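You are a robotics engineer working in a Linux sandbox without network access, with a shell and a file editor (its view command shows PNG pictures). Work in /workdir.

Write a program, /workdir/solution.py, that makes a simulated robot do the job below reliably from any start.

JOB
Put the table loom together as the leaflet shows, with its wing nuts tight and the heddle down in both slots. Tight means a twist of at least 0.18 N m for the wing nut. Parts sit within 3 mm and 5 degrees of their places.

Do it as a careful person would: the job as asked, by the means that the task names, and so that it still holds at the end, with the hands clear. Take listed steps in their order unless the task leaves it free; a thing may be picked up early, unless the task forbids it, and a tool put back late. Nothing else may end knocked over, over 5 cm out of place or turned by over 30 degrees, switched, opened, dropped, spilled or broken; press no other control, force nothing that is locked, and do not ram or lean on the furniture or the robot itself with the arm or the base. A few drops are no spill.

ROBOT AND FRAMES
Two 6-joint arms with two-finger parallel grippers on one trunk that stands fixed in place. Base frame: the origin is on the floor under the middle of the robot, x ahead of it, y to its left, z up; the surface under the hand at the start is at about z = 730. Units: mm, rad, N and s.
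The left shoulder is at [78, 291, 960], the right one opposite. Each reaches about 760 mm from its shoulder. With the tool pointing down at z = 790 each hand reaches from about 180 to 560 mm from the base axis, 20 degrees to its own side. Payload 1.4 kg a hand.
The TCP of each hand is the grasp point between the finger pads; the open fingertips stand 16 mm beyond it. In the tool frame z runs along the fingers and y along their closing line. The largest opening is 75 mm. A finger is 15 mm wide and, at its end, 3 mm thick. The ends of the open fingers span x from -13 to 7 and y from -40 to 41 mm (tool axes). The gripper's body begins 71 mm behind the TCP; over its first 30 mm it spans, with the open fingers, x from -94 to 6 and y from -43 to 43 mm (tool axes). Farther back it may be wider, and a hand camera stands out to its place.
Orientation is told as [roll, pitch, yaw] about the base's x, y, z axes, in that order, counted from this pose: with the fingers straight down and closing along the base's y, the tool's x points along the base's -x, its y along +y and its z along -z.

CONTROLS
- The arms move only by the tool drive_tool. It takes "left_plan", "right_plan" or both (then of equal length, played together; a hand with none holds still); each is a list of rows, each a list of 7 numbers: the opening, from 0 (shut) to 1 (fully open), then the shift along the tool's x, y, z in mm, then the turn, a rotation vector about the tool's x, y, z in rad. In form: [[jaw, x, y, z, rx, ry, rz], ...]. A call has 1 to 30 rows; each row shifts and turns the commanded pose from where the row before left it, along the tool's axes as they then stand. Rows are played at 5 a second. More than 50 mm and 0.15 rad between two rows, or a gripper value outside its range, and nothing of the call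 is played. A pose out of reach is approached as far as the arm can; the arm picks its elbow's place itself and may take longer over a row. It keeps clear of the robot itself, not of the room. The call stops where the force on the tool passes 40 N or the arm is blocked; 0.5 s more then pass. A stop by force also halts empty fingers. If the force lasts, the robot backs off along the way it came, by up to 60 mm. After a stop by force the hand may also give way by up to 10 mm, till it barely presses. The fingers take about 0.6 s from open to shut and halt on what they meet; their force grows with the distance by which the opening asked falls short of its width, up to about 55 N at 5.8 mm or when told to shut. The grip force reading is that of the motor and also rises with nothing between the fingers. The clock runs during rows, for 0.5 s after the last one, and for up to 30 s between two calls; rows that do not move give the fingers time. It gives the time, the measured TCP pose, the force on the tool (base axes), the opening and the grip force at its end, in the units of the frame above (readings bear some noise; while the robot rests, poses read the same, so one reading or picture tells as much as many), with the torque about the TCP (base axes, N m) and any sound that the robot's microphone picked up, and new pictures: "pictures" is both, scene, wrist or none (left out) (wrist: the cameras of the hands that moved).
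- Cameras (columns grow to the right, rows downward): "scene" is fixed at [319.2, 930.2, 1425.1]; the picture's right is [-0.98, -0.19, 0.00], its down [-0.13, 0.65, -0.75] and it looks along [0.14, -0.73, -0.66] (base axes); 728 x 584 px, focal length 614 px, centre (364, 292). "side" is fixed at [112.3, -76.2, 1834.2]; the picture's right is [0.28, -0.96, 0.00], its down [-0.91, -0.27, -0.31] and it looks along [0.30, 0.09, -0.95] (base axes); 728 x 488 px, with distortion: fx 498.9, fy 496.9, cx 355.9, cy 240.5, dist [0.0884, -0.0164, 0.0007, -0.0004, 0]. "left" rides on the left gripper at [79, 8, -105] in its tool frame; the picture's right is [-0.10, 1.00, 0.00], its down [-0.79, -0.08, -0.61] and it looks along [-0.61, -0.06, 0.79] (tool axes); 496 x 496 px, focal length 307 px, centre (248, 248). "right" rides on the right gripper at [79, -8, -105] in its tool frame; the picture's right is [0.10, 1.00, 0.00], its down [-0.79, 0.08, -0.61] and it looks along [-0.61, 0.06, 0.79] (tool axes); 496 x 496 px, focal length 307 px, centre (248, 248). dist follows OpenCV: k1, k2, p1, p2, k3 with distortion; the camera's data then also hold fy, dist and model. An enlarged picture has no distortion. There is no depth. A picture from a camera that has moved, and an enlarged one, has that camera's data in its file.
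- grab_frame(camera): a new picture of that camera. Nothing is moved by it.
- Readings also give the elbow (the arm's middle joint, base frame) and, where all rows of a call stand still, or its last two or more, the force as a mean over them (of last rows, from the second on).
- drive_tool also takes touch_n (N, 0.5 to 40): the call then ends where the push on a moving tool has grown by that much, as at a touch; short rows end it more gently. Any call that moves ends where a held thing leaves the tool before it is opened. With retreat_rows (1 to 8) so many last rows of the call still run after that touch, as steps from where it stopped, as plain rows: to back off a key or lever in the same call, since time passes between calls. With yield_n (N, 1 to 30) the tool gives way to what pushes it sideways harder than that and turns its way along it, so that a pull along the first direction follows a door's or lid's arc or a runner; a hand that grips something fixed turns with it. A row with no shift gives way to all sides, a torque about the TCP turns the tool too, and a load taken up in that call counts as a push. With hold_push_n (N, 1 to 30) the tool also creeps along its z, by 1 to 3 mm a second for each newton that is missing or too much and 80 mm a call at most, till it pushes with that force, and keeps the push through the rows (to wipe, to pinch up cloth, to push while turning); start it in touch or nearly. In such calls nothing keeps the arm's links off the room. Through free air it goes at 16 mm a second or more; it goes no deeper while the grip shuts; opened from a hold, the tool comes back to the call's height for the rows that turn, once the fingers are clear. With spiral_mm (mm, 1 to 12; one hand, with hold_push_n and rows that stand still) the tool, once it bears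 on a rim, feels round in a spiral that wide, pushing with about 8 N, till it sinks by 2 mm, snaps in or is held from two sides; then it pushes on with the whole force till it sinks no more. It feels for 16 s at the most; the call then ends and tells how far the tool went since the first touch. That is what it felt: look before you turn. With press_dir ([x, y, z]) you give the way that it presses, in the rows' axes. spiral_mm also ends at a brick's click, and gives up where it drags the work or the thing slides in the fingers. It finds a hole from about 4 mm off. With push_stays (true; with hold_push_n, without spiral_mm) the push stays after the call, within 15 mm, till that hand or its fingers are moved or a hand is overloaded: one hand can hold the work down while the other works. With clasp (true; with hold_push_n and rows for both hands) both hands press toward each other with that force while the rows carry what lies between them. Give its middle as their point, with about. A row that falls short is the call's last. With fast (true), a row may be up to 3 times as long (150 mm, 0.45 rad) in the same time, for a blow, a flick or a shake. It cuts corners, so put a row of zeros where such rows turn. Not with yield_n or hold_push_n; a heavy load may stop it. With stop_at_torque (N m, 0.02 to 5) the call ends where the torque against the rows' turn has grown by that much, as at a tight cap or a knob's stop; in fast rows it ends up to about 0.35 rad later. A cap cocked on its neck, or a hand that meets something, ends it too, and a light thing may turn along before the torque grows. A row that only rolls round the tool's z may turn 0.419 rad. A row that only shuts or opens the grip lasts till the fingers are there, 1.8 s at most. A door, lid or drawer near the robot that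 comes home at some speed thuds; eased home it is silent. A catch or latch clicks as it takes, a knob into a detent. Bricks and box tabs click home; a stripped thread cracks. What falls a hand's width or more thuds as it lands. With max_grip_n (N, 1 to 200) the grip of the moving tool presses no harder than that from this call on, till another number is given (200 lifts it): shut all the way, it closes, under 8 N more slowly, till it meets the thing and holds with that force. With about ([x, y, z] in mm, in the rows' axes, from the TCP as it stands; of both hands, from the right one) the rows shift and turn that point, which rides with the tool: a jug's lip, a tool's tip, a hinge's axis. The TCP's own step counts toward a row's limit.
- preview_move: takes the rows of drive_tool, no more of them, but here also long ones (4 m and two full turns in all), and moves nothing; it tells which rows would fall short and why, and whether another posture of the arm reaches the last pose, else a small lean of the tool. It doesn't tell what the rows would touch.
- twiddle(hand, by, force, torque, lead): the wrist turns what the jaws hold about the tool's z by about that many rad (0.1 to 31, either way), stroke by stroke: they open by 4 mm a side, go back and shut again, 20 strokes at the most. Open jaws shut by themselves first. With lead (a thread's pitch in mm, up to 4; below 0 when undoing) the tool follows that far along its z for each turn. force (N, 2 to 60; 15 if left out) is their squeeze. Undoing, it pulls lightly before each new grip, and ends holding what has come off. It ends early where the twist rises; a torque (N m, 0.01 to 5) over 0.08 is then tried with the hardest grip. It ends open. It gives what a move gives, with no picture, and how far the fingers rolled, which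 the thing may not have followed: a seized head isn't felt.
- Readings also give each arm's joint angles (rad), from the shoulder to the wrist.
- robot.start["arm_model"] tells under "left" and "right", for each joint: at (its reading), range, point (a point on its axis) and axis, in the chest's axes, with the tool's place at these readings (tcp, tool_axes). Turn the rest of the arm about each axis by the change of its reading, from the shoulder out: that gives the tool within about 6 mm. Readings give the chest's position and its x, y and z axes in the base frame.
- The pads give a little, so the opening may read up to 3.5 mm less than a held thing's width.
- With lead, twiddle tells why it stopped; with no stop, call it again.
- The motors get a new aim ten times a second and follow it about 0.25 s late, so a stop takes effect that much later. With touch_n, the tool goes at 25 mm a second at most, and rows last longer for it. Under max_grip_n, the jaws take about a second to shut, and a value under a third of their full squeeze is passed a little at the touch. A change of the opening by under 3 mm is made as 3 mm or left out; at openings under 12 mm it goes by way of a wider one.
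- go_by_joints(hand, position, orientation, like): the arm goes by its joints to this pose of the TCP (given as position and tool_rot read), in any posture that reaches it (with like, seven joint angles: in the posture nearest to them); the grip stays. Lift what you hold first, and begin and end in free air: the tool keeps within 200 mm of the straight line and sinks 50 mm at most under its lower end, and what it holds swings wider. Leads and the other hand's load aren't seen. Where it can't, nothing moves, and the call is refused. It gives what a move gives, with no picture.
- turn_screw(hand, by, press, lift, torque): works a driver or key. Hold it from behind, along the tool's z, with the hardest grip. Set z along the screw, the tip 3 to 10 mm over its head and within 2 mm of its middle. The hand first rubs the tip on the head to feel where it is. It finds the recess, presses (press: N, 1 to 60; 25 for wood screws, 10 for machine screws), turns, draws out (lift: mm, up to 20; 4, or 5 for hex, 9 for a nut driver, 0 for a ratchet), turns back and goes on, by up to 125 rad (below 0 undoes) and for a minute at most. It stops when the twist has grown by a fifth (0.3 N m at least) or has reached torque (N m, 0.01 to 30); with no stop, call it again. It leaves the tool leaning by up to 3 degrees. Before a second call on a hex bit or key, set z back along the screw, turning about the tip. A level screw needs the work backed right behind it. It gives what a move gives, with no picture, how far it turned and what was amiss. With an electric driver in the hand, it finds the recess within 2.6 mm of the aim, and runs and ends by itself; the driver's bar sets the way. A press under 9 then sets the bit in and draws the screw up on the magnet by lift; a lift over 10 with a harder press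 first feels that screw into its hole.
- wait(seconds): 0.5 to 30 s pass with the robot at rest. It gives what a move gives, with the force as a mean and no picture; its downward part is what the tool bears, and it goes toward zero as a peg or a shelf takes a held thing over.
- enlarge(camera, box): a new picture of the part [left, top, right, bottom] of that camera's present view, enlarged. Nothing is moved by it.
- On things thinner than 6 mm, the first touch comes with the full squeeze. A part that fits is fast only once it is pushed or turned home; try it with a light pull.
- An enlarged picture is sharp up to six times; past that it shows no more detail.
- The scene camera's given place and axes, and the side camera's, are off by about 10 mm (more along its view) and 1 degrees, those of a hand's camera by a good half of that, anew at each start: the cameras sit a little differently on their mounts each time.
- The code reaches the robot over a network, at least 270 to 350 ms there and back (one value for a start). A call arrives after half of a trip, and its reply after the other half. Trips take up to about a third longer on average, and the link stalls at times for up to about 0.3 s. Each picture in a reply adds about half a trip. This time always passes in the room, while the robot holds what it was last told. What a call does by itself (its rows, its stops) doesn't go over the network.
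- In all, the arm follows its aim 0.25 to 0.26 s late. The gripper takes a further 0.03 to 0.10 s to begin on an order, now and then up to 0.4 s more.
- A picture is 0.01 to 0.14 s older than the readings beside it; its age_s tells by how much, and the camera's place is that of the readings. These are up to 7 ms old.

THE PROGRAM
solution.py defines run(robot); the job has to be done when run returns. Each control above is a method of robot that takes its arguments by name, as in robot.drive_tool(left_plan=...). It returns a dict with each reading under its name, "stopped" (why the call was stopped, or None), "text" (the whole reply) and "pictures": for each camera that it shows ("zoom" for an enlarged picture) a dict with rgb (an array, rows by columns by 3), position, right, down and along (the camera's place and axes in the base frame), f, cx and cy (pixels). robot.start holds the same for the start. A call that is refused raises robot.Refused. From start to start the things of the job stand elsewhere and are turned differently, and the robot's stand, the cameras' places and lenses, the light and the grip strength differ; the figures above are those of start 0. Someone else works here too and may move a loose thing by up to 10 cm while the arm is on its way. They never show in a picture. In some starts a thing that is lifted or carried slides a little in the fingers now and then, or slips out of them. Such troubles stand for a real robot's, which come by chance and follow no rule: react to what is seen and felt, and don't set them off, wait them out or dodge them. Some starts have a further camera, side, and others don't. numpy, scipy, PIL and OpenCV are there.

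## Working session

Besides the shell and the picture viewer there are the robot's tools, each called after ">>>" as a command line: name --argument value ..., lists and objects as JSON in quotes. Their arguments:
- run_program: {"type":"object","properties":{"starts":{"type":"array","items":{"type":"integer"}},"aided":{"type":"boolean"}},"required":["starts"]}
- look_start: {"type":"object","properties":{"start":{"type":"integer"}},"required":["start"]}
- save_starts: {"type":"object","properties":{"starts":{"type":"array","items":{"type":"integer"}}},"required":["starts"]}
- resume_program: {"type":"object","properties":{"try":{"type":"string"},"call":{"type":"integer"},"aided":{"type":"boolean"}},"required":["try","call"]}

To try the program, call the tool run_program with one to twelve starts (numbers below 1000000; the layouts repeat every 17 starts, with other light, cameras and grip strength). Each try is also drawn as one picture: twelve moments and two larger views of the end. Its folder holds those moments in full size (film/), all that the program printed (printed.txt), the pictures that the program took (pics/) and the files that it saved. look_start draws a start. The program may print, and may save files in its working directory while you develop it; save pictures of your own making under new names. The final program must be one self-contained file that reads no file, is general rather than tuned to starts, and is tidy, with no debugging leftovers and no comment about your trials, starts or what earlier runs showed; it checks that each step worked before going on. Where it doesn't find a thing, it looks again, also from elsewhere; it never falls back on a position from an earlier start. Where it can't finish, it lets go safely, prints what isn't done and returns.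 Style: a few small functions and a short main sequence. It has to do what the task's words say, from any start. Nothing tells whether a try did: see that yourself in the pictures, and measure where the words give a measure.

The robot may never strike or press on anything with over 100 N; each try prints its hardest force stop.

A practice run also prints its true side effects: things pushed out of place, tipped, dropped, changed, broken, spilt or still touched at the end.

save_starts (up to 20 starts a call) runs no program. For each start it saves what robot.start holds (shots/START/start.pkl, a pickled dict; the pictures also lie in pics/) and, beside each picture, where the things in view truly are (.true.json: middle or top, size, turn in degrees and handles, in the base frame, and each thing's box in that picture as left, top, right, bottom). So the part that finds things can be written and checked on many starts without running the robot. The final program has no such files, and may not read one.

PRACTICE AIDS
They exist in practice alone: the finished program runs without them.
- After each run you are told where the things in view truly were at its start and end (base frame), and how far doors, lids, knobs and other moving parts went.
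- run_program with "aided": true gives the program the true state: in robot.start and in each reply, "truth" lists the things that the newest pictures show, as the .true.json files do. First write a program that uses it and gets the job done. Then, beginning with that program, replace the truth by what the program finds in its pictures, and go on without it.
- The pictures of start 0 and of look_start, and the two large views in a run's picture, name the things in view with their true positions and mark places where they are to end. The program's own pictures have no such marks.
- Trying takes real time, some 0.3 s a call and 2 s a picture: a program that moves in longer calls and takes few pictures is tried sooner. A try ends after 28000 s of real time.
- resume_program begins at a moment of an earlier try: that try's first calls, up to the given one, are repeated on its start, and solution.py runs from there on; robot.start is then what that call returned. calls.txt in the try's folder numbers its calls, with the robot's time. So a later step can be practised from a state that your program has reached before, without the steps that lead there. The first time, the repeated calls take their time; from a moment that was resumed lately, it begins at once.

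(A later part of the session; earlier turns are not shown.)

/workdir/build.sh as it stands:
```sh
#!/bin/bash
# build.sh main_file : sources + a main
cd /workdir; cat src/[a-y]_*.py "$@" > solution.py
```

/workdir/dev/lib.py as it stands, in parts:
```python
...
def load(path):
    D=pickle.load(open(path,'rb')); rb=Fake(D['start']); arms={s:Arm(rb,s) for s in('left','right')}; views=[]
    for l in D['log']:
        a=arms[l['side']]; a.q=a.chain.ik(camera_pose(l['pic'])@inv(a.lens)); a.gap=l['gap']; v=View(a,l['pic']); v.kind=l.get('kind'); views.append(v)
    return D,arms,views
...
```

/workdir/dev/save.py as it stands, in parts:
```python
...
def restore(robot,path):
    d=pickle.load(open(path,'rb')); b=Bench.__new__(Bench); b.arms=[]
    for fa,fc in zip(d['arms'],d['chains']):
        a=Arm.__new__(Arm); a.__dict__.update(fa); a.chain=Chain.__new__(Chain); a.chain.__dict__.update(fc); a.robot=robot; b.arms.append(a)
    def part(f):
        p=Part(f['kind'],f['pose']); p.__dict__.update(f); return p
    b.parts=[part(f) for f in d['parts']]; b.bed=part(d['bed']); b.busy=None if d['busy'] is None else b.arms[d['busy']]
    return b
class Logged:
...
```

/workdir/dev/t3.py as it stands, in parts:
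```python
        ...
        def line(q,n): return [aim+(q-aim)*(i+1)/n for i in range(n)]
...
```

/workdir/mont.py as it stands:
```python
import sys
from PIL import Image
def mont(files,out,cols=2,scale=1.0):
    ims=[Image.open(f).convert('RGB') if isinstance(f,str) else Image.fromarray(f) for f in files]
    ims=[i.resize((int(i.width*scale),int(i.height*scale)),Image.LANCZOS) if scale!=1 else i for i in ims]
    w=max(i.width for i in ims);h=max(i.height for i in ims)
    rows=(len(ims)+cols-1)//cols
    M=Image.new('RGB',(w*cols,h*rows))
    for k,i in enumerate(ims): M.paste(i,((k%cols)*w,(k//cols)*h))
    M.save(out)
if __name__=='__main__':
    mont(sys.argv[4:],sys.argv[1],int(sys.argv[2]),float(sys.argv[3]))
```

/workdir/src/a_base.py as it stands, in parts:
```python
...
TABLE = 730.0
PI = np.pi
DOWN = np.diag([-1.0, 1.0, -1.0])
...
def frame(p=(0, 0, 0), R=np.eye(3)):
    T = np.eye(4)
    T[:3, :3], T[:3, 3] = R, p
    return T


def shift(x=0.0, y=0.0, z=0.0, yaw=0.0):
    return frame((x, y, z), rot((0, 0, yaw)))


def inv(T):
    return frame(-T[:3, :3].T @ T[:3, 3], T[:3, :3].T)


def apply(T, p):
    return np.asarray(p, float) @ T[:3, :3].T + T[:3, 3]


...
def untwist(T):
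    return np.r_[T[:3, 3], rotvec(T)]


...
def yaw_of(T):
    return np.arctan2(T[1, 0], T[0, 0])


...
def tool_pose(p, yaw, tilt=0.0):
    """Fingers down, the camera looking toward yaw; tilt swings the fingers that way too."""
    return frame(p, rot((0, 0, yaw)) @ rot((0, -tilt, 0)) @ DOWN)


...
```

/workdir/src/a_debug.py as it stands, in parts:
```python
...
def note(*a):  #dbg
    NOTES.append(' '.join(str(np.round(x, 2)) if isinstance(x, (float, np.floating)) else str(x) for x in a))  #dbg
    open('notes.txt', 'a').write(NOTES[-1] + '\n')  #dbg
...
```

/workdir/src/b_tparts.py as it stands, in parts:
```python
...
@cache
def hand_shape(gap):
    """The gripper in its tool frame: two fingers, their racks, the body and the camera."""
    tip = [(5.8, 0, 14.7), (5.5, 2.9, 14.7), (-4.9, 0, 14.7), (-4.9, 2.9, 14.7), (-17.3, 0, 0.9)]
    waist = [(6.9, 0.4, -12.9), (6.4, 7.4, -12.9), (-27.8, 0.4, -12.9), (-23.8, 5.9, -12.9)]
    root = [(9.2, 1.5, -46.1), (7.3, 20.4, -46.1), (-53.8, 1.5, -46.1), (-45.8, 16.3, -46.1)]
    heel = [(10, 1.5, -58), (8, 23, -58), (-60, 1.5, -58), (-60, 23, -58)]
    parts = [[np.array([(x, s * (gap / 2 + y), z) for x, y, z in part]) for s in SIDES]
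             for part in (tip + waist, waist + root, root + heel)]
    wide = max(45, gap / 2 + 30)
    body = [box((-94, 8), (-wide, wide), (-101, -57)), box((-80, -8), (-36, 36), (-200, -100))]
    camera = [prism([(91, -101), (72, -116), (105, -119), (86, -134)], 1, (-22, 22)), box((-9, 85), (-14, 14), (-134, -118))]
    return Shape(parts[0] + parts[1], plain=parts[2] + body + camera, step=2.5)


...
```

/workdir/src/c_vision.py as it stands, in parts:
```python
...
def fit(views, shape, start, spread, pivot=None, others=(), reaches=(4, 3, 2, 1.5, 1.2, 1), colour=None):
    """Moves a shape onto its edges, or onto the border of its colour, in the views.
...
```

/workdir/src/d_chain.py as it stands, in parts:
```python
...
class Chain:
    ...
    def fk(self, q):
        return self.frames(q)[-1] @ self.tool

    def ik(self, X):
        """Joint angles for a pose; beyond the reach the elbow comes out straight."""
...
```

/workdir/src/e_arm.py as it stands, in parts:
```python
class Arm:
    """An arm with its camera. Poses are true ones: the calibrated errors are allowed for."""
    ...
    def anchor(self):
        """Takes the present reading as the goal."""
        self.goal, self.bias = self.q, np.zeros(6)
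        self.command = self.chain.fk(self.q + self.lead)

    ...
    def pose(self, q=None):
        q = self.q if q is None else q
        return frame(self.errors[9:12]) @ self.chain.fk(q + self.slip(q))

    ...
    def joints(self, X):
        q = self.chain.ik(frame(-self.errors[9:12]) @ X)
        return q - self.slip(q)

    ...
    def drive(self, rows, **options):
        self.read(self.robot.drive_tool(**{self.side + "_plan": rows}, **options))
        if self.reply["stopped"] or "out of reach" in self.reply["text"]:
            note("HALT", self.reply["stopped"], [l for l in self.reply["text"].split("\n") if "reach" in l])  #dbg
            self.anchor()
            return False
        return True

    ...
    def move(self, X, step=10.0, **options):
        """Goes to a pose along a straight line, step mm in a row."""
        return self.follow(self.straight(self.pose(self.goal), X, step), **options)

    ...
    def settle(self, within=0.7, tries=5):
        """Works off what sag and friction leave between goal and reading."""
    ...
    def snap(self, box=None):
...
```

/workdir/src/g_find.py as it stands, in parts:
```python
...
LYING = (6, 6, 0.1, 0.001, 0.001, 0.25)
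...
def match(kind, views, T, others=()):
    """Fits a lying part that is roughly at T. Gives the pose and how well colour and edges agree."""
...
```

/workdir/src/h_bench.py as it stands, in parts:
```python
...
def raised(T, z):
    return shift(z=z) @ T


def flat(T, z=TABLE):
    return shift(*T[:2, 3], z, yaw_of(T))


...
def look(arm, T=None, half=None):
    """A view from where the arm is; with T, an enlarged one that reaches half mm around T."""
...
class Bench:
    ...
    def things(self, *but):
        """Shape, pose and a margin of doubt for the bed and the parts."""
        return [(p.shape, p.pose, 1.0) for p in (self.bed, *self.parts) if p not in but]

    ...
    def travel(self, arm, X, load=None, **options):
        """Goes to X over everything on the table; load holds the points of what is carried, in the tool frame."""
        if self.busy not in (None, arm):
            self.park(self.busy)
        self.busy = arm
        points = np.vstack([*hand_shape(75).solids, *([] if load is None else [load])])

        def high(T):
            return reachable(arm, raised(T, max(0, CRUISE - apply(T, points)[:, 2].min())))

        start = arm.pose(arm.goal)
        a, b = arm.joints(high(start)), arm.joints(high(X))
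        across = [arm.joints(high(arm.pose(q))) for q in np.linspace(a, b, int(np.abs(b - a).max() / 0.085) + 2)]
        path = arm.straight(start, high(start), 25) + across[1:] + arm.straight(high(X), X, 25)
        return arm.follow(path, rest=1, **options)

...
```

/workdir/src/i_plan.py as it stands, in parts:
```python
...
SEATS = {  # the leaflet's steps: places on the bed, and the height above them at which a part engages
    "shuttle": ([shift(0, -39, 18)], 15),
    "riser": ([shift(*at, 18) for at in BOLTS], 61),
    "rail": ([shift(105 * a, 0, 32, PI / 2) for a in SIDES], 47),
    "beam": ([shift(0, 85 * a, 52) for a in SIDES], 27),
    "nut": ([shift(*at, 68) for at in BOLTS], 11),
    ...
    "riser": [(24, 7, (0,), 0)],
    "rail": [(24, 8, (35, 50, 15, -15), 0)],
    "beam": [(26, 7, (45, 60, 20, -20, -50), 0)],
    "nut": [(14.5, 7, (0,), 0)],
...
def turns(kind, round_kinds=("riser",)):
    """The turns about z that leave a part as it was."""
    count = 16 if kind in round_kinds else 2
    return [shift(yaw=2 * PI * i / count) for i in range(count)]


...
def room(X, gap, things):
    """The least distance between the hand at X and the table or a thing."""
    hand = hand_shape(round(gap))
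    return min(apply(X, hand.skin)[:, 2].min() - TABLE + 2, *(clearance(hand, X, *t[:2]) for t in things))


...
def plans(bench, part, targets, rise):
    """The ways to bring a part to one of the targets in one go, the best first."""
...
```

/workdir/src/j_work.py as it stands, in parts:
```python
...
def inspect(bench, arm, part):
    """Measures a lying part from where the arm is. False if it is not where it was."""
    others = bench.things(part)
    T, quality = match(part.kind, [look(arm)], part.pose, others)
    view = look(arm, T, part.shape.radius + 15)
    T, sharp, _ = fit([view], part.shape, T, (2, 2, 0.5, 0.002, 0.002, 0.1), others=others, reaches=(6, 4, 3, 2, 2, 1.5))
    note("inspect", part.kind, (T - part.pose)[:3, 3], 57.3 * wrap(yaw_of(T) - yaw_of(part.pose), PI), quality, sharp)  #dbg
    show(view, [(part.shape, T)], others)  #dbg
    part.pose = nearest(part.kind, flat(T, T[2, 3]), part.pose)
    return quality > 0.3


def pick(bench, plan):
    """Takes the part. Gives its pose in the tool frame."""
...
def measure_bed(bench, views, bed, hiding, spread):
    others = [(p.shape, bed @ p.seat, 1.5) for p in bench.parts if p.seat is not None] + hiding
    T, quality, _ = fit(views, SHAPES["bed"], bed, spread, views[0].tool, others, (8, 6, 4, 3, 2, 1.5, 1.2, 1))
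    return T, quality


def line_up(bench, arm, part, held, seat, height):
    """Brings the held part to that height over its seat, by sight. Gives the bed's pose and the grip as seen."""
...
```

```bash
cd /workdir; grep -v show runs/017_start7/notes.txt | cut -c1-190 | tr -s ' '
```

```text
PLAN shuttle right [ 495.57 -325.47] 0.0 -1.47
inspect shuttle [-0.68 0.97 -0.77] 0.02 0.58 0.44
inspect shuttle [-0.16 -0.67 -1.45] -0.21 0.58 0.52
at grasp [-0.47 0.09 -0.5 ]
gripped 27.6 [0.23 0.7 0.97]
line shuttle [-33.59 0.58 44.85 -0.18 -0.29 -0.08] 0.65 0.67 held [-1.31 -0.04 -0.09 0.11 -0.06 0.01] bed [-0.66 -1.9 0.5 -0.33 -0.05 0.2 ]
line shuttle [ 0.25 0.07 -0.54 -0.02 0.11 -0.03] 0.62 0.73 held [-1.33 -0.01 -0.07 0.22 0.04 -0.02] bed [-0.32 -1.34 1.22 -0.28 -0.06 0.17]
down [-0.7 -0.5 6.72 -0.14 0.18 0.06] F [-3.1, -3.6, 0.7] 27.6 None
down [ 0.13 -1.24 1.27 -0.2 0.07 -0.05] F [0.2, 0.2, 0.9] 27.6 None
PLAN riser left [236.17 -80.06] 0.0 -1.05
inspect riser [ 1.57 -0.29 -0.02] 0.79 0.07 0.08
inspect riser [ 0.5 -1.14 -0.1 ] -1.56 0.08 0.1
at grasp [ 0.11 -2.59 -0.92]
gripped 22.8 [ 0.93 -0.7 -0.62]
line riser [-11.39 14.42 41.64 -3.8 -1.28 0.14] 0.65 0.46 held [-3.03 -0.25 0.34 -0.03 -1.99 0.02] bed [-0.93 1.11 0.18 0.28 -0.39 0.07]
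line riser [0.27 0.27 0.02 0.73 0.48 0.04] 0.64 0.49 held [-3.39 -0.29 0.59 -0.14 -1.2 0.02] bed [-0.24 0.69 0.44 0.28 -0.25 0.01]
down [-0.51 0.6 58.02 0.12 0.25 -0.11] F [1.3, 0.9, 4.5] 22.8 None
HALT stopped in row 20 (left hand): the force on the tool passed its limit at 42 N (the readings are from after the stop); the commanded pose is now the measured one []
down [-3.72 9.45 57.76 2.74 1.16 -0.16] F [-0.1, 0.3, 2.8] 22.8 stopped in row 20 (left hand): the force on the tool passed its limit at 42 N (the readings are from after the stop); the c
PLAN riser left [ 349.48 -238.21] 0.9 -0.46
inspect riser [-0.94 -2.71 0.46] 1.57 0.44 0.44
inspect riser [ 0.19 -1.45 0.85] 11.39 0.4 0.37
at grasp [ 0.15 -0.19 0.26]
gripped 22.8 [ 1.39 -2.23 0.13]
line riser [-32.89 18.45 19.79 -1.16 1.2 -0.32] 0.66 0.7 held [-1.15 -0.2 0.68 0.29 -0.71 -0.19] bed [ 0.61 0.64 0.4 -0.14 0.01 0.15]
line riser [ 0.05 2.08 -0.95 -0.04 -0.28 0.3 ] 0.69 0.72 held [-1.37 -0.24 1.03 0.35 -0.97 -0.22] bed [ 1.96 0.42 0.87 -0.16 0.16 -0.02]
line riser [-1.39 -1.24 1.13 -0.37 -0.23 -0.1 ] 0.68 0.71 held [-1.53 -0.23 1.44 0.34 -1.4 -0.22] bed [ 0.6 1.32 0.35 -0.17 0.2 0.14]
line riser [-0.56 0.36 -0.04 -0.24 0.18 0.06] 0.69 0.75 held [-1.52 -0.24 1.46 0.36 -1.43 -0.23] bed [ 0.86 1.28 0.5 -0.2 0.15 0.21]
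down [ 2.21 -2.13 56.47 -0.45 -0.08 0.17] F [-0.4, -0.3, 2.3] 22.8 None
down [ 3.27 -3. 0.17 -0.36 0.12 0.23] F [0.9, 0.1, 1.5] 22.8 None
PLAN riser right [ 461.2 -203.36] 0.0 -1.5
inspect riser [-1.71 0.47 -0.8 ] 4.35 0.47 0.49
inspect riser [ 0.75 -0.38 -0.73] 5.16 0.34 0.54
at grasp [-0.27 -0.53 -0.15]
gripped 22.5 [ 1.04 -0.11 0.98]
line riser [-34.92 0.98 40. 0.21 -0.84 -0.08] 0.68 0.5 held [-2.06 0.2 2.05 0.14 -1.58 -0.01] bed [-1.17 -2.07 0.72 -0.02 0.12 -0.11]
line riser [-0.95 -0.58 -0.66 -0.14 -0.19 0.2 ] 0.7 0.38 held [-2.19 0.22 2.29 0.13 -1.78 -0.01] bed [-2.22 -0.64 1.46 -0.03 0.25 -0.37]
line riser [ 0.39 -0.22 1.29 -0.18 0.03 0.24] 0.71 0.34 held [-2.21 0.2 2.29 0.16 -1.74 -0. ] bed [-2.15 -0.55 0.54 -0.05 0.31 -0.52]
down [ 2.13 -0.31 57.8 -0.01 -0.52 0.23] F [-0.7, 0.3, 4.8] 22.5 None
down [ 0.14 -0.91 -1.21 -0.11 -0.26 0.12] F [0.2, 0.5, 1.2] 22.2 None
PLAN riser right [ 244.84 -345.65] 0.0 -1.18
inspect riser [ 0.74 0.53 -0.43] -0.82 0.56 0.55
inspect riser [ 0.31 0.52 -0.45] 0.84 0.38 0.53
at grasp [ 0.31 0.44 -0.28]
gripped 22.8 [ 1.21 -0.05 0.74]
line riser [-9.95 32.12 48.55 -1.44 -0.73 -1.13] 0.67 0.47 held [-1.64 0.05 1.55 -0.18 -1.76 -0.01] bed [-1.06 -2.55 -3.4 -0.05 -0.13 0.35]
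line riser [ 2.22 -3.84 -0.34 0.03 -0.75 0.04] 0.69 0.38 held [-1.68 0.02 1.59 -0.36 -2.01 -0.01] bed [ 1.97 -0.19 -2.11 -0.01 0.01 0.14]
line riser [ 0.32 1.09 0.23 0.31 -0.12 -0.05] 0.69 0.42 held [-1.69 0.01 1.58 -0.43 -1.91 -0.01] bed [ 1.76 0.83 -1.84 0.08 0.15 0.02]
line riser [-0.29 -0.46 -0.23 0.21 -0.14 -0.02] 0.69 0.4 held [-1.65 0.02 1.56 -0.41 -1.99 -0.01] bed [ 2.41 -0.36 -0.8 0.04 0.26 0.11]
down [-0.56 -0.58 53.94 -0.08 0.46 0.2 ] F [1.3, 0.8, 1.1] 22.8 None
down [-0.33 -1.53 3.77 -0.2 0.31 0.2 ] F [1.5, -0.4, 1.6] 22.8 None
PLAN rail left [382.47 262.7 ] 0.0 -1.49
inspect rail [ 0.05 -1.25 -0.98] 0.04 0.52 0.47
inspect rail [ 0.28 0.13 -1.13] 0.06 0.51 0.59
at grasp [-0.57 0.13 -0.29]
gripped 23.4 [ 0.32 0.44 -0.48]
line rail [38.88 -3.2 39.39 0.28 -2.56 -0.09] 0.41 0.58 held [-0.81 -0.29 1.32 0.19 2.42 -0.15] bed [ 0.47 -0.47 -0.47 -0.04 0.12 -0.03]
line rail [-0.9 1.78 -3.69 -0.38 -1.1 0.01] 0.56 0.62 held [-1.04 -0.3 3.22 -0.12 3.56 -0.3 ] bed [-1.19 -0.55 0.78 -0.04 0.05 0.21]
line rail [-0.34 -0.3 -1.54 0.04 -0.18 0.26] 0.57 0.64 held [-1.07 -0.31 3.48 -0.32 3.75 -0.3 ] bed [-1.02 -0.54 1.46 -0.09 0.05 0.25]
line rail [-2.06 0.01 0.9 -0.02 0.02 0.05] 0.57 0.64 held [-1.09 -0.32 3.68 -0.5 3.85 -0.29] bed [ 0.02 -1.2 1.53 -0.11 0.09 0.08]
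line rail [-0.2 0.12 0.51 0.01 0.21 0.09] 0.55 0.68 held [-1.05 -0.3 3.55 -0.59 3.85 -0.3 ] bed [-0.7 -0.6 1.61 -0.14 0.15 0.12]
down [-1.64 -0.04 41.35 0.03 0.54 0.17] F [1.1, -1.0, 0.6] 23.1 None
down [-3.33 0.14 0.51 0.01 0.27 0.11] F [0.3, -1.4, 1.0] 23.1 None
PLAN rail left [402.06 327.79] 0.0 -1.46
inspect rail [-0.01 0.42 -1.05] 0.35 0.53 0.49
inspect rail [ 0.59 0.07 -1.04] 0.03 0.54 0.62
at grasp [-0.6 -0.02 0.25]
gripped 23.4 [-0.2 -0.33 0.15]
line rail [34.25 -7.54 43.58 -1.91 1.38 -0.06] 0.56 0.57 held [-0.2 -0.22 1.7 -0.39 -0.61 0.04] bed [-0.61 2.88 -0.86 0.05 -0.12 -0.21]
line rail [-3.75 -0.63 -3.37 0. -0.07 0.32] 0.61 0.53 held [-0.2 -0.2 1.85 -0.25 -0.51 -0. ] bed [-0.76 -0.42 2.48 0.19 0.04 -0.22]
line rail [-1.88 1.39 5.61 0.36 0.6 0.04] 0.63 0.5 held [-0.19 -0.18 1.91 -0.35 -0.58 -0.02] bed [ 0.96 -0.02 1.64 0.18 -0.09 -0.12]
line rail [-0.94 0.47 2.55 0.23 0.14 -0.15] 0.66 0.54 held [-0.2 -0.19 1.98 -0.3 -0.52 -0.04] bed [ 2.4 0.3 2.33 0.24 -0.09 -0.06]
line rail [-0.64 -0.08 -0.48 0.06 0.1 -0.05] 0.64 0.58 held [-0.17 -0.16 1.89 -0.2 -0.67 -0.09] bed [ 2.07 0.55 2.42 0.28 -0.1 -0.03]
down [-0.37 -1.61 43.19 -0.28 -0.02 0.04] F [-0.6, -0.6, 0.4] 23.4 None
down [-0.87 -0.77 4.64 -0.27 0.09 -0.07] F [-0.2, -0.6, 0.4] 23.4 None
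PLAN beam left [388.81 479.56] 0.0 -1.45
inspect beam [ 0.19 0.04 -0.01] -0.33 0.0 0.02
inspect beam [ 0.02 0.81 -0.01] 0.77 0.0 0.04
at grasp [-1.35 0.71 1. ]
gripped 0.0 [-1.35 0.81 0.8 ]
line beam [-39.67 2.89 43.96 0.66 -0.82 -0.3 ] 0.09 0.73 held [ 0.8 0.75 0.07 0.12 -0.99 0.98] bed [-0.32 -0.74 0.55 0.07 0.28 -0.25]
line beam [ 2.2 0.97 -0.84 0.1 -0.95 -0.03] 0.31 0.55 held [ 0.46 1.31 2.36 0.22 -2.04 1.12] bed [-0.03 -1.14 1.01 0.09 0.28 -0.29]
line beam [ 2.93 -0.24 0.28 -0.19 -0.63 -0.17] 0.34 0.56 held [ 0.08 2.37 3.75 0.33 -2.44 1.25] bed [-1.09 -0.46 0.81 0.05 0.31 -0.16]
line beam [ 0.7 -0.72 -1.35 -0.04 -0.89 0.05] 0.29 0.6 held [-0.64 2.66 5.18 0.34 -3.51 1.27] bed [-0.23 -0.82 1.27 0.1 0.29 -0.3 ]
line beam [ 3.48 -0.67 1.43 0.09 -0.19 0.04] 0.35 0.61 held [-1.99 2.62 4.69 0.34 -3.64 1.42] bed [-1.25 -0.83 0.9 0.03 0.32 -0.21]
down [ 0.82 0.02 21.64 -0.1 -0.06 0.19] F [-0.1, 0.3, 1.1] 0.0 None
down [ 1.04 -0.39 1.03 -0.09 -0.07 0.19] F [0.0, -0.4, 1.5] 0.0 None
PLAN beam left [565.77 332.06] 0.0 -1.28
inspect beam [-0.67 1.49 -0.71] 0.11 0.62 0.74
inspect beam [ 0.94 -2.96 -0.15] -0.01 0.6 0.65
at grasp [ 0.44 -1.63 1.41]
gripped 25.2 [ 0.83 -1.34 1.22]
line beam [41.72 3.48 37.85 -0.01 -0.87 0.27] 0.65 0.6 held [-0.91 -0.21 -0.46 -0.05 0.28 -0.39] bed [ 1.44 1.06 0.96 -0.06 0.18 -0.14]
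line beam [-0.64 0.39 0.01 0.13 -0.11 -0.05] 0.65 0.72 held [-0.2 -0.21 -0.1 0.18 0.39 -0.37] bed [ 1.42 0.81 1.16 -0.1 0.21 -0.05]
line beam [-0.74 1.65 0.29 0.25 -0.51 -0.03] 0.66 0.74 held [-0.06 -0.24 0.24 0.47 1.02 -0.31] bed [ 0.46 1.65 1.17 -0.1 0.26 0.1 ]
line beam [-1.61 1.52 -0.28 -0.02 -0.03 -0.04] 0.6 0.74 held [-0.03 -0.24 0.34 0.68 1.15 -0.29] bed [-0.2 2.32 1.23 -0.1 0.3 0.19]
line beam [-0.65 0.94 -0.64 0.14 -0.38 -0.08] 0.54 0.74 held [ 0.07 -0.24 0.27 0.81 1.86 -0.26] bed [-0.21 2.24 1.15 -0.1 0.32 0.27]
down [ 0.64 -3.56 24.54 -0.89 0.04 0.48] F [2.6, -2.1, 1.8] 25.2 None
down [ 0.38 -3.9 22.38 -1.14 -0.22 0.68] F [2.0, -1.5, 10.6] 25.2 None
```

```bash
cd /workdir; grep -E "show|PLAN" runs/017_start7/notes.txt | tr '\n' ' ' | sed 's/  show//g; s/PLAN/\nPLAN/g' | cut -c1-150; cd runs/017_start7; python ../../mont.py ../../tmp/a.png 4 0.9 show_00[4-9].jpg show_01[0-4].jpg
```

```text
PLAN shuttle right [ 495.57 -325.47] 0.0 -1.47  1  2  3  4  5  6 
PLAN riser left [236.17 -80.06] 0.0 -1.05  7  8  9  10  11  12  13  14 
PLAN riser left [ 349.48 -238.21] 0.9 -0.46  15  16  17  18  19  20  21  22  23  24  25  26 
PLAN riser right [ 461.2  -203.36] 0.0 -1.5  27  28  29  30  31  32  33  34  35  36 
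PLAN riser right [ 244.84 -345.65] 0.0 -1.18  37  38  39  40  41  42  43  44  45  46  47  48 
PLAN rail left [382.47 262.7 ] 0.0 -1.49  49  50  51  52  53  54  55  56  57 
PLAN rail left [402.06 327.79] 0.0 -1.46  58  59  60  61  62  63  64  65  66 
PLAN beam left [388.81 479.56] 0.0 -1.45  67  68  69  70  71  72  73  74  75 
PLAN beam left [565.77 332.06] 0.0 -1.28  76  77  78  79  80  81  82  83  84 
```

View /workdir/tmp/a.png

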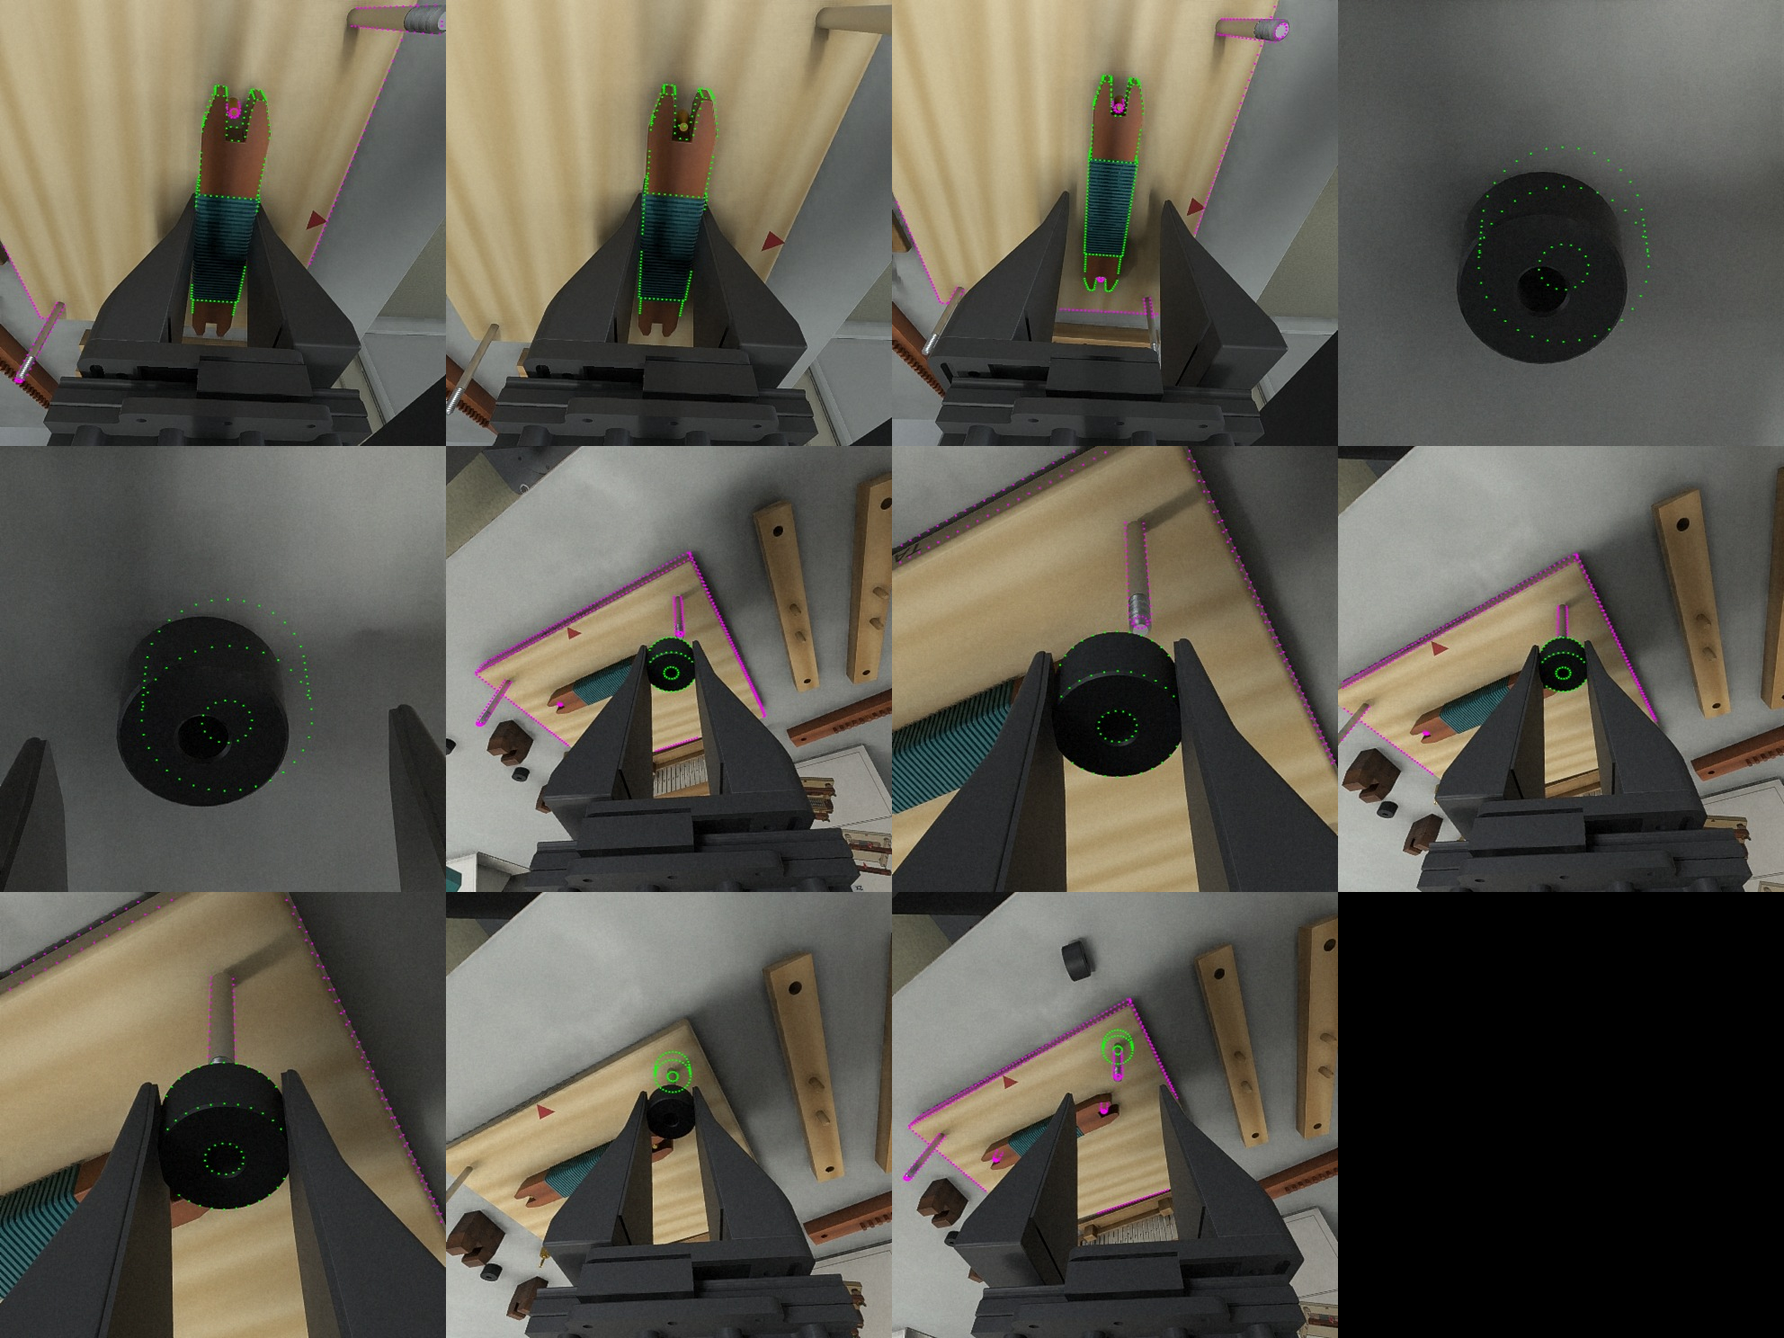

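```bash
cd /workdir; cat > dev/m5.py <<'EOF'
def run(robot):
    bench=restore(robot,'/workdir/runs/011_start7/bench.pkl'); log=[]; rng=np.random.default_rng(1)
    for arm,p,yaw,tilt in [(0,(320,170,830),-0.4,0),(0,(480,60,830),-1.5,0),(0,(520,-20,830),-0.6,0.45),(1,(330,-60,830),0.7,0),(1,(470,-60,830),0.5,0)]:
        arm=bench.arms[arm]; X=tool_pose(p,yaw,tilt); bench.travel(arm,raised(X,20))
        qc=arm.chain.ik(arm.command); L=[]; base=qc.copy(); d=Arm.FRICTION/0.7
        # each joint: slow sawtooth of its command, with stops
        s=np.ones(6); v=np.zeros(6)
        for k in range(60):
            flip=(rng.random(6)<0.12)|(np.abs(v)>0.03)&(np.sign(v)==s); s=np.where(flip,-s,s)
            dv=s*np.where(flip,d*rng.uniform(1,2,6),rng.choice([0,0.001,0.002,0.004,0.008],6)); v=v+dv
            last=arm.command; arm.command=arm.chain.fk(base+v)
            row=[1.0,*map(float,untwist(inv(last)@arm.command))]
            arm.drive([row,[1.0,0,0,0,0,0,0]]); q1=arm.q; arm.snap() if k%6==0 else None
            L.append((base+v,q1,arm.q,arm.reply[arm.side+'_force']))
        arm.anchor(); log.append(np.array([np.concatenate(l) for l in L]))
    pickle.dump(log,open('joints.pkl','wb'))
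EOF
./build.sh dev/save.py dev/m5.py
```

```text
(no output)
```

>>> resume_program --try "011_start7" --call 55 --aided true

```text
start 7: the program ran to its end; ended at 591 s after 359 calls; force stops 0; side effects: none; picture: runs/018_start7/film.png
truly, at the start (base frame, mm): loom bed middle [386.0, 69.0, 770.0], turned -92.0 degrees; frame riser middle [233.0, -81.0, 737.0], turned 20.0 degrees; frame riser middle [241.0, -342.0, 737.0], turned 165.0 degrees; frame riser middle [345.0, -237.0, 737.0], turned -68.0 degrees; frame riser middle [456.0, -203.0, 737.0], turned -109.0 degrees; side rail middle [399.0, 327.0, 746.0], turned 81.0 degrees; side rail middle [379.0, 262.0, 746.0], turned -95.0 degrees; warp beam middle [385.0, 478.0, 741.0], turned -169.0 degrees; warp beam middle [562.0, 331.0, 741.0], turned -82.0 degrees; heddle block middle [379.0, -125.0, 751.0], turned -103.0 degrees; heddle block middle [519.0, -189.0, 751.0], turned -172.0 degrees; rigid heddle middle [543.0, 63.0, 772.0], turned -89.0 degrees; wound shuttle middle [490.0, -324.0, 739.0], turned -130.0 degrees; wing nut middle [612.0, -72.0, 739.0], turned 139.0 degrees; wing nut middle [281.0, -209.0, 739.0], turned -47.0 degrees; wing nut middle [596.0, -183.0, 739.0], turned 62.0 degrees
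truly, at the end (base frame, mm): loom bed middle [386.0, 69.0, 770.0], turned -92.0 degrees; frame riser middle [233.0, -81.0, 737.0], turned 20.0 degrees; frame riser middle [241.0, -342.0, 737.0], turned 165.0 degrees; frame riser middle [345.0, -237.0, 737.0], turned -68.0 degrees; frame riser middle [456.0, -203.0, 737.0], turned -109.0 degrees; side rail middle [399.0, 327.0, 746.0], turned 81.0 degrees; side rail middle [379.0, 262.0, 746.0], turned -95.0 degrees; warp beam middle [385.0, 478.0, 741.0], turned -169.0 degrees; warp beam middle [562.0, 331.0, 741.0], turned -82.0 degrees; heddle block middle [379.0, -125.0, 751.0], turned -103.0 degrees; heddle block middle [519.0, -189.0, 751.0], turned -172.0 degrees; rigid heddle middle [543.0, 63.0, 772.0], turned -89.0 degrees; wound shuttle middle [490.0, -324.0, 739.0], turned -130.0 degrees; wing nut middle [612.0, -72.0, 739.0], turned 139.0 degrees; wing nut middle [281.0, -209.0, 739.0], turned -47.0 degrees; wing nut middle [596.0, -183.0, 739.0], turned 62.0 degrees
```

```bash
cd /workdir; cat > dev/k7.py <<'EOF'
import pickle,numpy as np,cv2
L=pickle.load(open('/workdir/runs/018_start7/joints.pkl','rb'))
W,H=330,210; img=np.full((H*5,W*6,3),255,np.uint8)
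for i,A in enumerate(L):
    c,q=A[:,:6],A[:,6:12]
    for j in range(6):
        o=q[:,j].mean(); P=lambda k,v:(int(j*W+10+k*5.2),int(i*H+H/2-v*1000*2.2))
        for v in range(-40,41,10): cv2.line(img,P(0,v/1000),P(60,v/1000),(225,)*3 if v else (150,)*3)
        for k in range(59):
            cv2.line(img,P(k,c[k,j]-o),P(k+1,c[k+1,j]-o),(200,200,0)); cv2.line(img,P(k,q[k,j]-o),P(k+1,q[k+1,j]-o),(0,0,0)); cv2.line(img,P(k,c[k,j]-q[k,j]),P(k+1,c[k+1,j]-q[k+1,j]),(0,0,255))
cv2.imwrite('/workdir/tmp/a.png',img)
np.set_printoptions(precision=1,suppress=True,linewidth=200)
for A in L:
    c,q=A[:,:6]*1000,A[:,6:12]*1000; dq=np.diff(q,axis=0); e=(c-q)[1:]
    print(' | '.join(f"{e[dq[:,j]>1,j].mean():5.1f}±{e[dq[:,j]>1,j].std():.1f} {e[dq[:,j]<-1,j].mean():5.1f}±{e[dq[:,j]<-1,j].std():.1f}" for j in range(6)), np.abs(A[:,12:18]-A[:,6:12]).max(0)*1000)
EOF
python dev/k7.py
```

```text
  1.6±3.5  -4.6±2.0 |   3.2±6.0 -11.0±6.7 |  -3.3±6.3  -9.8±5.3 |   9.2±4.2   3.9±5.4 |   5.6±3.0  -2.6±2.5 |   1.5±4.2  -5.2±3.9 [2.  2.1 3.9 3.3 1.3 2.5]
  6.8±2.8  -0.4±2.5 | -10.9±12.7 -11.4±10.0 |  -1.5±12.4  14.6±16.2 | -14.3±10.2  -5.8±8.7 |   2.2±3.9  -3.9±2.7 |   1.7±4.1  -6.2±3.4 [2.8 2.9 7.6 5.4 1.2 3.5]
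  3.2±2.4  -5.5±1.7 |  -2.2±12.1  -7.8±13.1 | -23.0±8.5 -17.6±6.3 |   9.8±6.9   9.7±5.4 |   6.4±3.1  -0.6±3.1 |   2.0±4.6  -5.6±3.2 [ 1.5  6.1 10.1  5.2  2.1  3.2]
  2.4±2.7  -2.7±2.6 |  10.6±7.0  -2.6±8.3 |   2.0±6.4  -6.8±6.6 |  -1.0±5.5  -3.9±3.5 |   4.4±4.3  -4.8±2.9 |   5.0±3.1  -4.8±3.1 [1.7 2.4 3.  3.  1.6 2.1]
 -1.6±2.5  -7.6±2.0 |  32.2±14.0  30.2±7.8 | -42.5±20.0 -28.5±21.9 |  11.4±12.5  20.2±11.0 |  -3.5±2.7 -12.8±3.5 |   6.7±4.2  -2.5±2.9 [ 1.3  8.5 18.3 11.   1.5  2.1]
```

View /workdir/tmp/a.png

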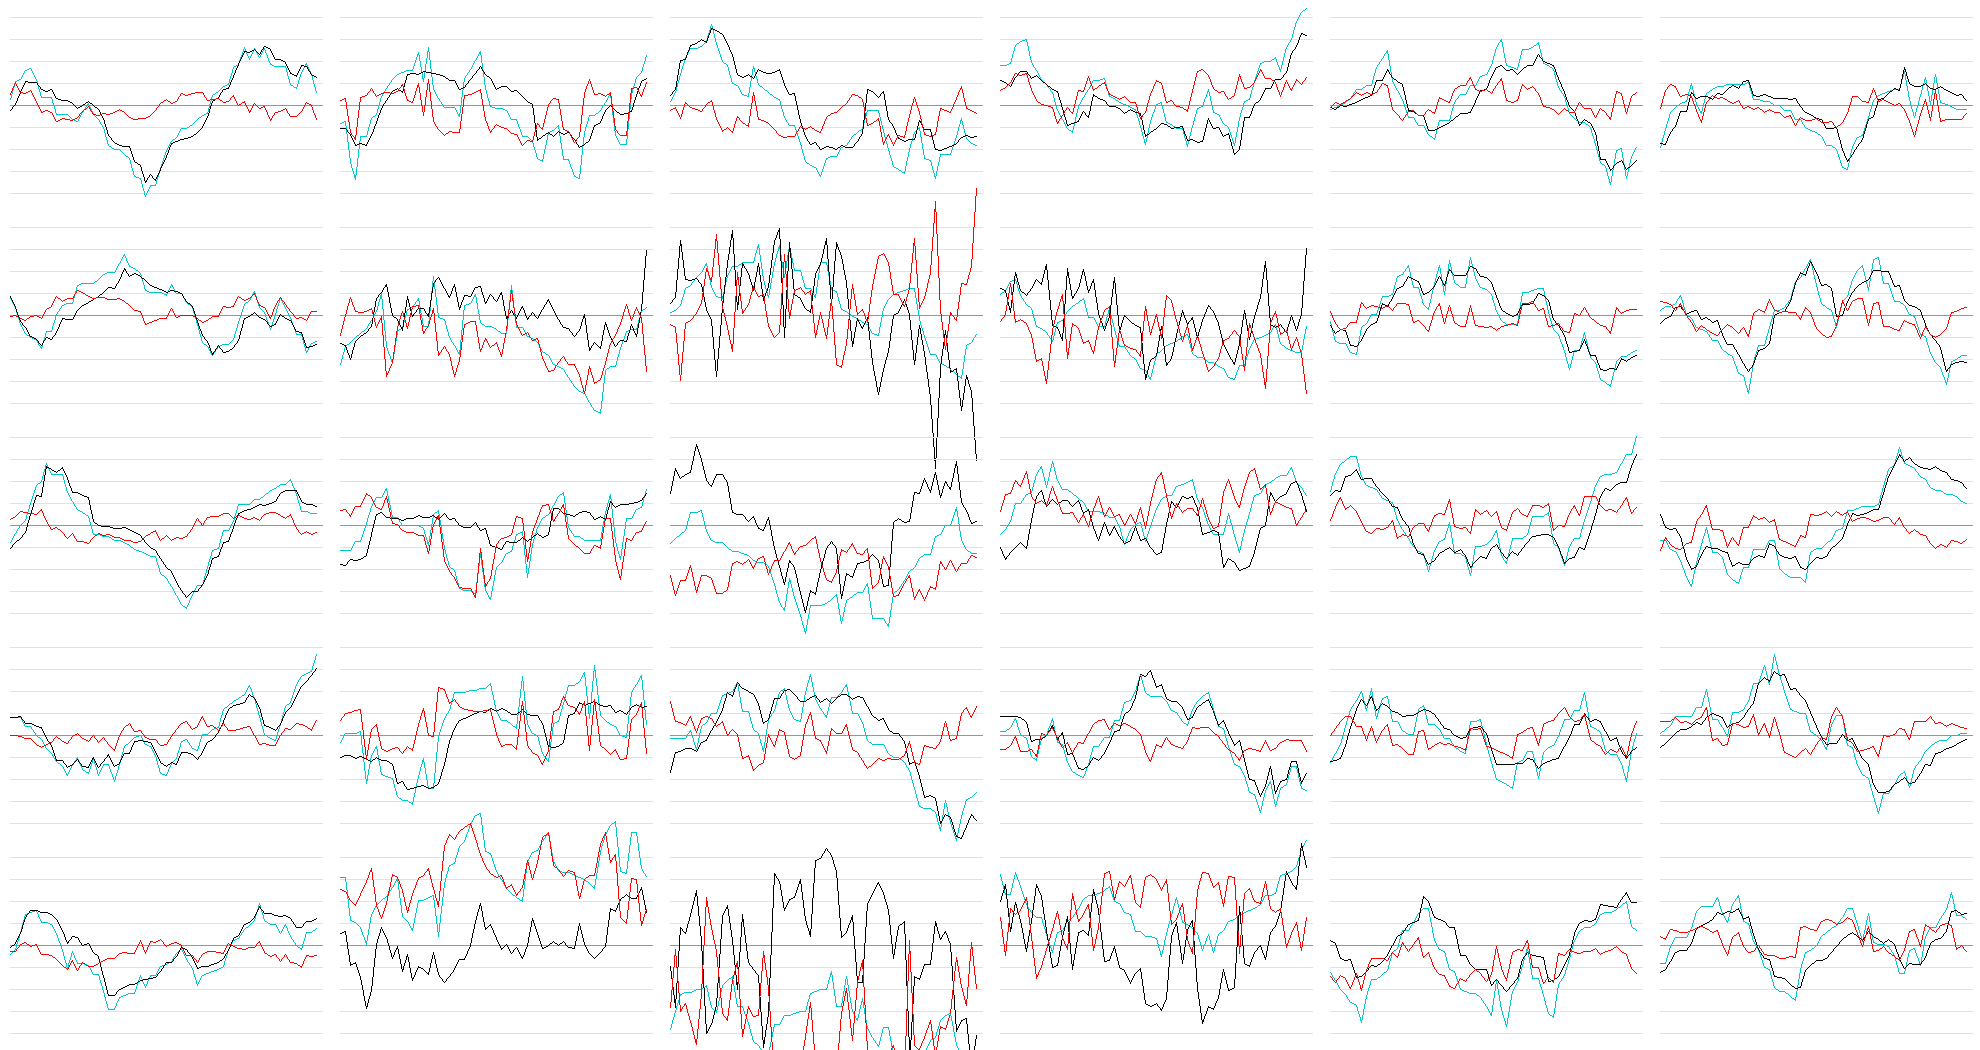

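```bash
cd /workdir; python - <<'EOF'
p='/workdir/src/b_tparts.py'; s=open(p).read()
s=s.replace('''def hand_shape(gap):
    """The gripper in its tool frame: two fingers, their racks, the body and the camera."""''','''def hand_shape(gap, with_camera=False):
    """The gripper in its tool frame: two fingers, their racks and the body."""''')
s=s.replace("plain=parts[2] + body + camera,","plain=parts[2] + body + camera * with_camera,")
open(p,'w').write(s)
p='/workdir/src/i_plan.py'; s=open(p).read()
s=s.replace("hand = hand_shape(round(gap))","hand = hand_shape(round(gap), True)")
s=s.replace("(35, 50, 15, -15)","(25, 40, 10, -15)").replace("(45, 60, 20, -20, -50)","(36, 50, 15, -20, -50)")
open(p,'w').write(s)
p='/workdir/src/h_bench.py'; s=open(p).read()
s=s.replace("*hand_shape(75).solids","*hand_shape(75, True).solids")
open(p,'w').write(s)
p='/workdir/src/j_work.py'; s=open(p).read()
s=s.replace('''    others = bench.things(part)
    T, quality = match(part.kind, [look(arm)], part.pose, others)
''','''    others, view = bench.things(part), look(arm)
    starts = part.pose, match(part.kind, [view], part.pose, others)[0]
    T, quality, _ = max((fit([view], part.shape, X, LYING, None, others, (8, 6, 4, 3, 2, 2)) for X in starts), key=lambda r: r[1])
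''')
s=s.replace("others=others, reaches=(6, 4, 3, 2, 2, 1.5))","None, others, (10, 8, 6, 4, 3, 2, 2, 1.5))")
open(p,'w').write(s)
EOF
cat > dev/m6.py <<'EOF'
def run(robot):
    bench=restore(Logged(robot),'/workdir/runs/011_start7/bench.pkl')
    for p in bench.parts: p.pose=flat(p.pose,TABLE+8*(p.kind=='heddle'))
    kind='riser'; seat=SEATS[kind][0][2]; entry=61; rise=entry+5
    ps=[next(plans(bench,p,[bench.bed.pose@seat@t for t in turns(kind,('riser','nut'))],rise),None) for p in bench.parts if p.kind==kind and p.seat is None]
    plan=min([p for p in ps if p],key=lambda p:p.cost); arm,part=plan.arm,plan.part; GRASP[0]=plan.grasp.pose
    seat=inv(bench.bed.pose)@plan.target
    held=pick(bench,plan); bed,held=line_up(bench,arm,part,held,seat,rise)
    S=seat@shift(yaw=yaw_of(held@GRASP[0]@inv(GRASP[0]))*0+yaw_of(GRASP[0]@frame(R=DOWN)))
    def seen():
        views=[look(arm)]; b,q=measure_bed(bench,views,bed,[(part.shape,views[0].tool@held,2.0)],(1.5,1.5,1,.003,.003,.003))
        return apply(inv(b@S),(arm.pose()@held)[:3,3])
    def read(): return apply(inv(bed@S),(arm.pose()@held)[:3,3])
    for r,a in [(0,0)]+[(r,a) for r in (1.5,3) for a in (0,2,4,6,1,3,5,7)]:
        d=shift(*apply(frame(R=(bed@S)[:3,:3]),(r*np.cos(a*PI/4),r*np.sin(a*PI/4),0))[:2])
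        arm.move(bed@raised(seat,entry+9)@inv(held),step=4)
        arm.move(d@bed@raised(seat,entry+1)@inv(held),step=2,rest=1); arm.settle(0.5,3); o=seen()
        arm.move(d@bed@raised(seat,entry-12)@inv(held),step=2,rest=2); z=read(); s=f'T r={r} a={a} seen {o} -> {seen()} F {arm.reply[arm.side+"_force"]}'
        if z[2]>entry-7:
            t0=arm.reply['clock']; arm.read(arm.robot.drive_tool(**{arm.side+'_plan':[[0,0,0,0,0,0,0]]*3},hold_push_n=4,spiral_mm=5)); arm.anchor()
            s+=f' SPIRAL {arm.reply["clock"]-t0:.0f}s {seen()} '+str(arm.reply['stopped'])+' '.join(l for l in arm.reply['text'].split('\n') if 'spiral' in l or 'felt' in l)
        note(s)
    arm.move(bed@raised(seat,entry+9)@inv(held),step=4)
EOF
./build.sh dev/save.py dev/m6.py
```

```text
(no output)
```

>>> resume_program --try "011_start7" --call 55 --aided true

```text
start 7: the program ran to its end; ended at 650 s after 209 calls; force stops 0; side effects: tl riser4 is still touched; picture: runs/019_start7/film.png
truly, at the start (base frame, mm): loom bed middle [386.0, 69.0, 770.0], turned -92.0 degrees; frame riser middle [233.0, -81.0, 737.0], turned 20.0 degrees; frame riser middle [241.0, -342.0, 737.0], turned 165.0 degrees; frame riser middle [345.0, -237.0, 737.0], turned -68.0 degrees; frame riser middle [456.0, -203.0, 737.0], turned -109.0 degrees; side rail middle [399.0, 327.0, 746.0], turned 81.0 degrees; side rail middle [379.0, 262.0, 746.0], turned -95.0 degrees; warp beam middle [385.0, 478.0, 741.0], turned -169.0 degrees; warp beam middle [562.0, 331.0, 741.0], turned -82.0 degrees; heddle block middle [379.0, -125.0, 751.0], turned -103.0 degrees; heddle block middle [519.0, -189.0, 751.0], turned -172.0 degrees; rigid heddle middle [543.0, 63.0,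 772.0], turned -89.0 degrees; wound shuttle middle [490.0, -324.0, 739.0], turned -130.0 degrees; wing nut middle [612.0, -72.0, 739.0], turned 139.0 degrees; wing nut middle [281.0, -209.0, 739.0], turned -47.0 degrees; wing nut middle [596.0, -183.0, 739.0], turned 62.0 degrees
truly, at the end (base frame, mm): loom bed middle [386.0, 69.0, 770.0], turned -92.0 degrees; frame riser middle [233.0, -81.0, 737.0], turned 20.0 degrees; frame riser middle [241.0, -342.0, 737.0], turned 165.0 degrees; frame riser middle [345.0, -237.0, 737.0], turned -68.0 degrees; frame riser middle [297.0, -35.0, 828.0], turned -67.0 degrees; side rail middle [399.0, 327.0, 746.0], turned 81.0 degrees; side rail middle [379.0, 262.0, 746.0], turned -95.0 degrees; warp beam middle [385.0, 478.0, 741.0], turned -169.0 degrees; warp beam middle [562.0, 331.0, 741.0], turned -82.0 degrees; heddle block middle [379.0, -125.0, 751.0], turned -103.0 degrees; heddle block middle [519.0, -189.0, 751.0], turned -172.0 degrees; rigid heddle middle [543.0, 63.0, 772.0], turned -89.0 degrees; wound shuttle middle [490.0, -324.0, 739.0], turned -130.0 degrees; wing nut middle [612.0, -72.0, 739.0], turned 139.0 degrees; wing nut middle [281.0, -209.0, 739.0], turned -47.0 degrees; wing nut middle [596.0, -183.0, 739.0], turned 62.0 degrees
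```

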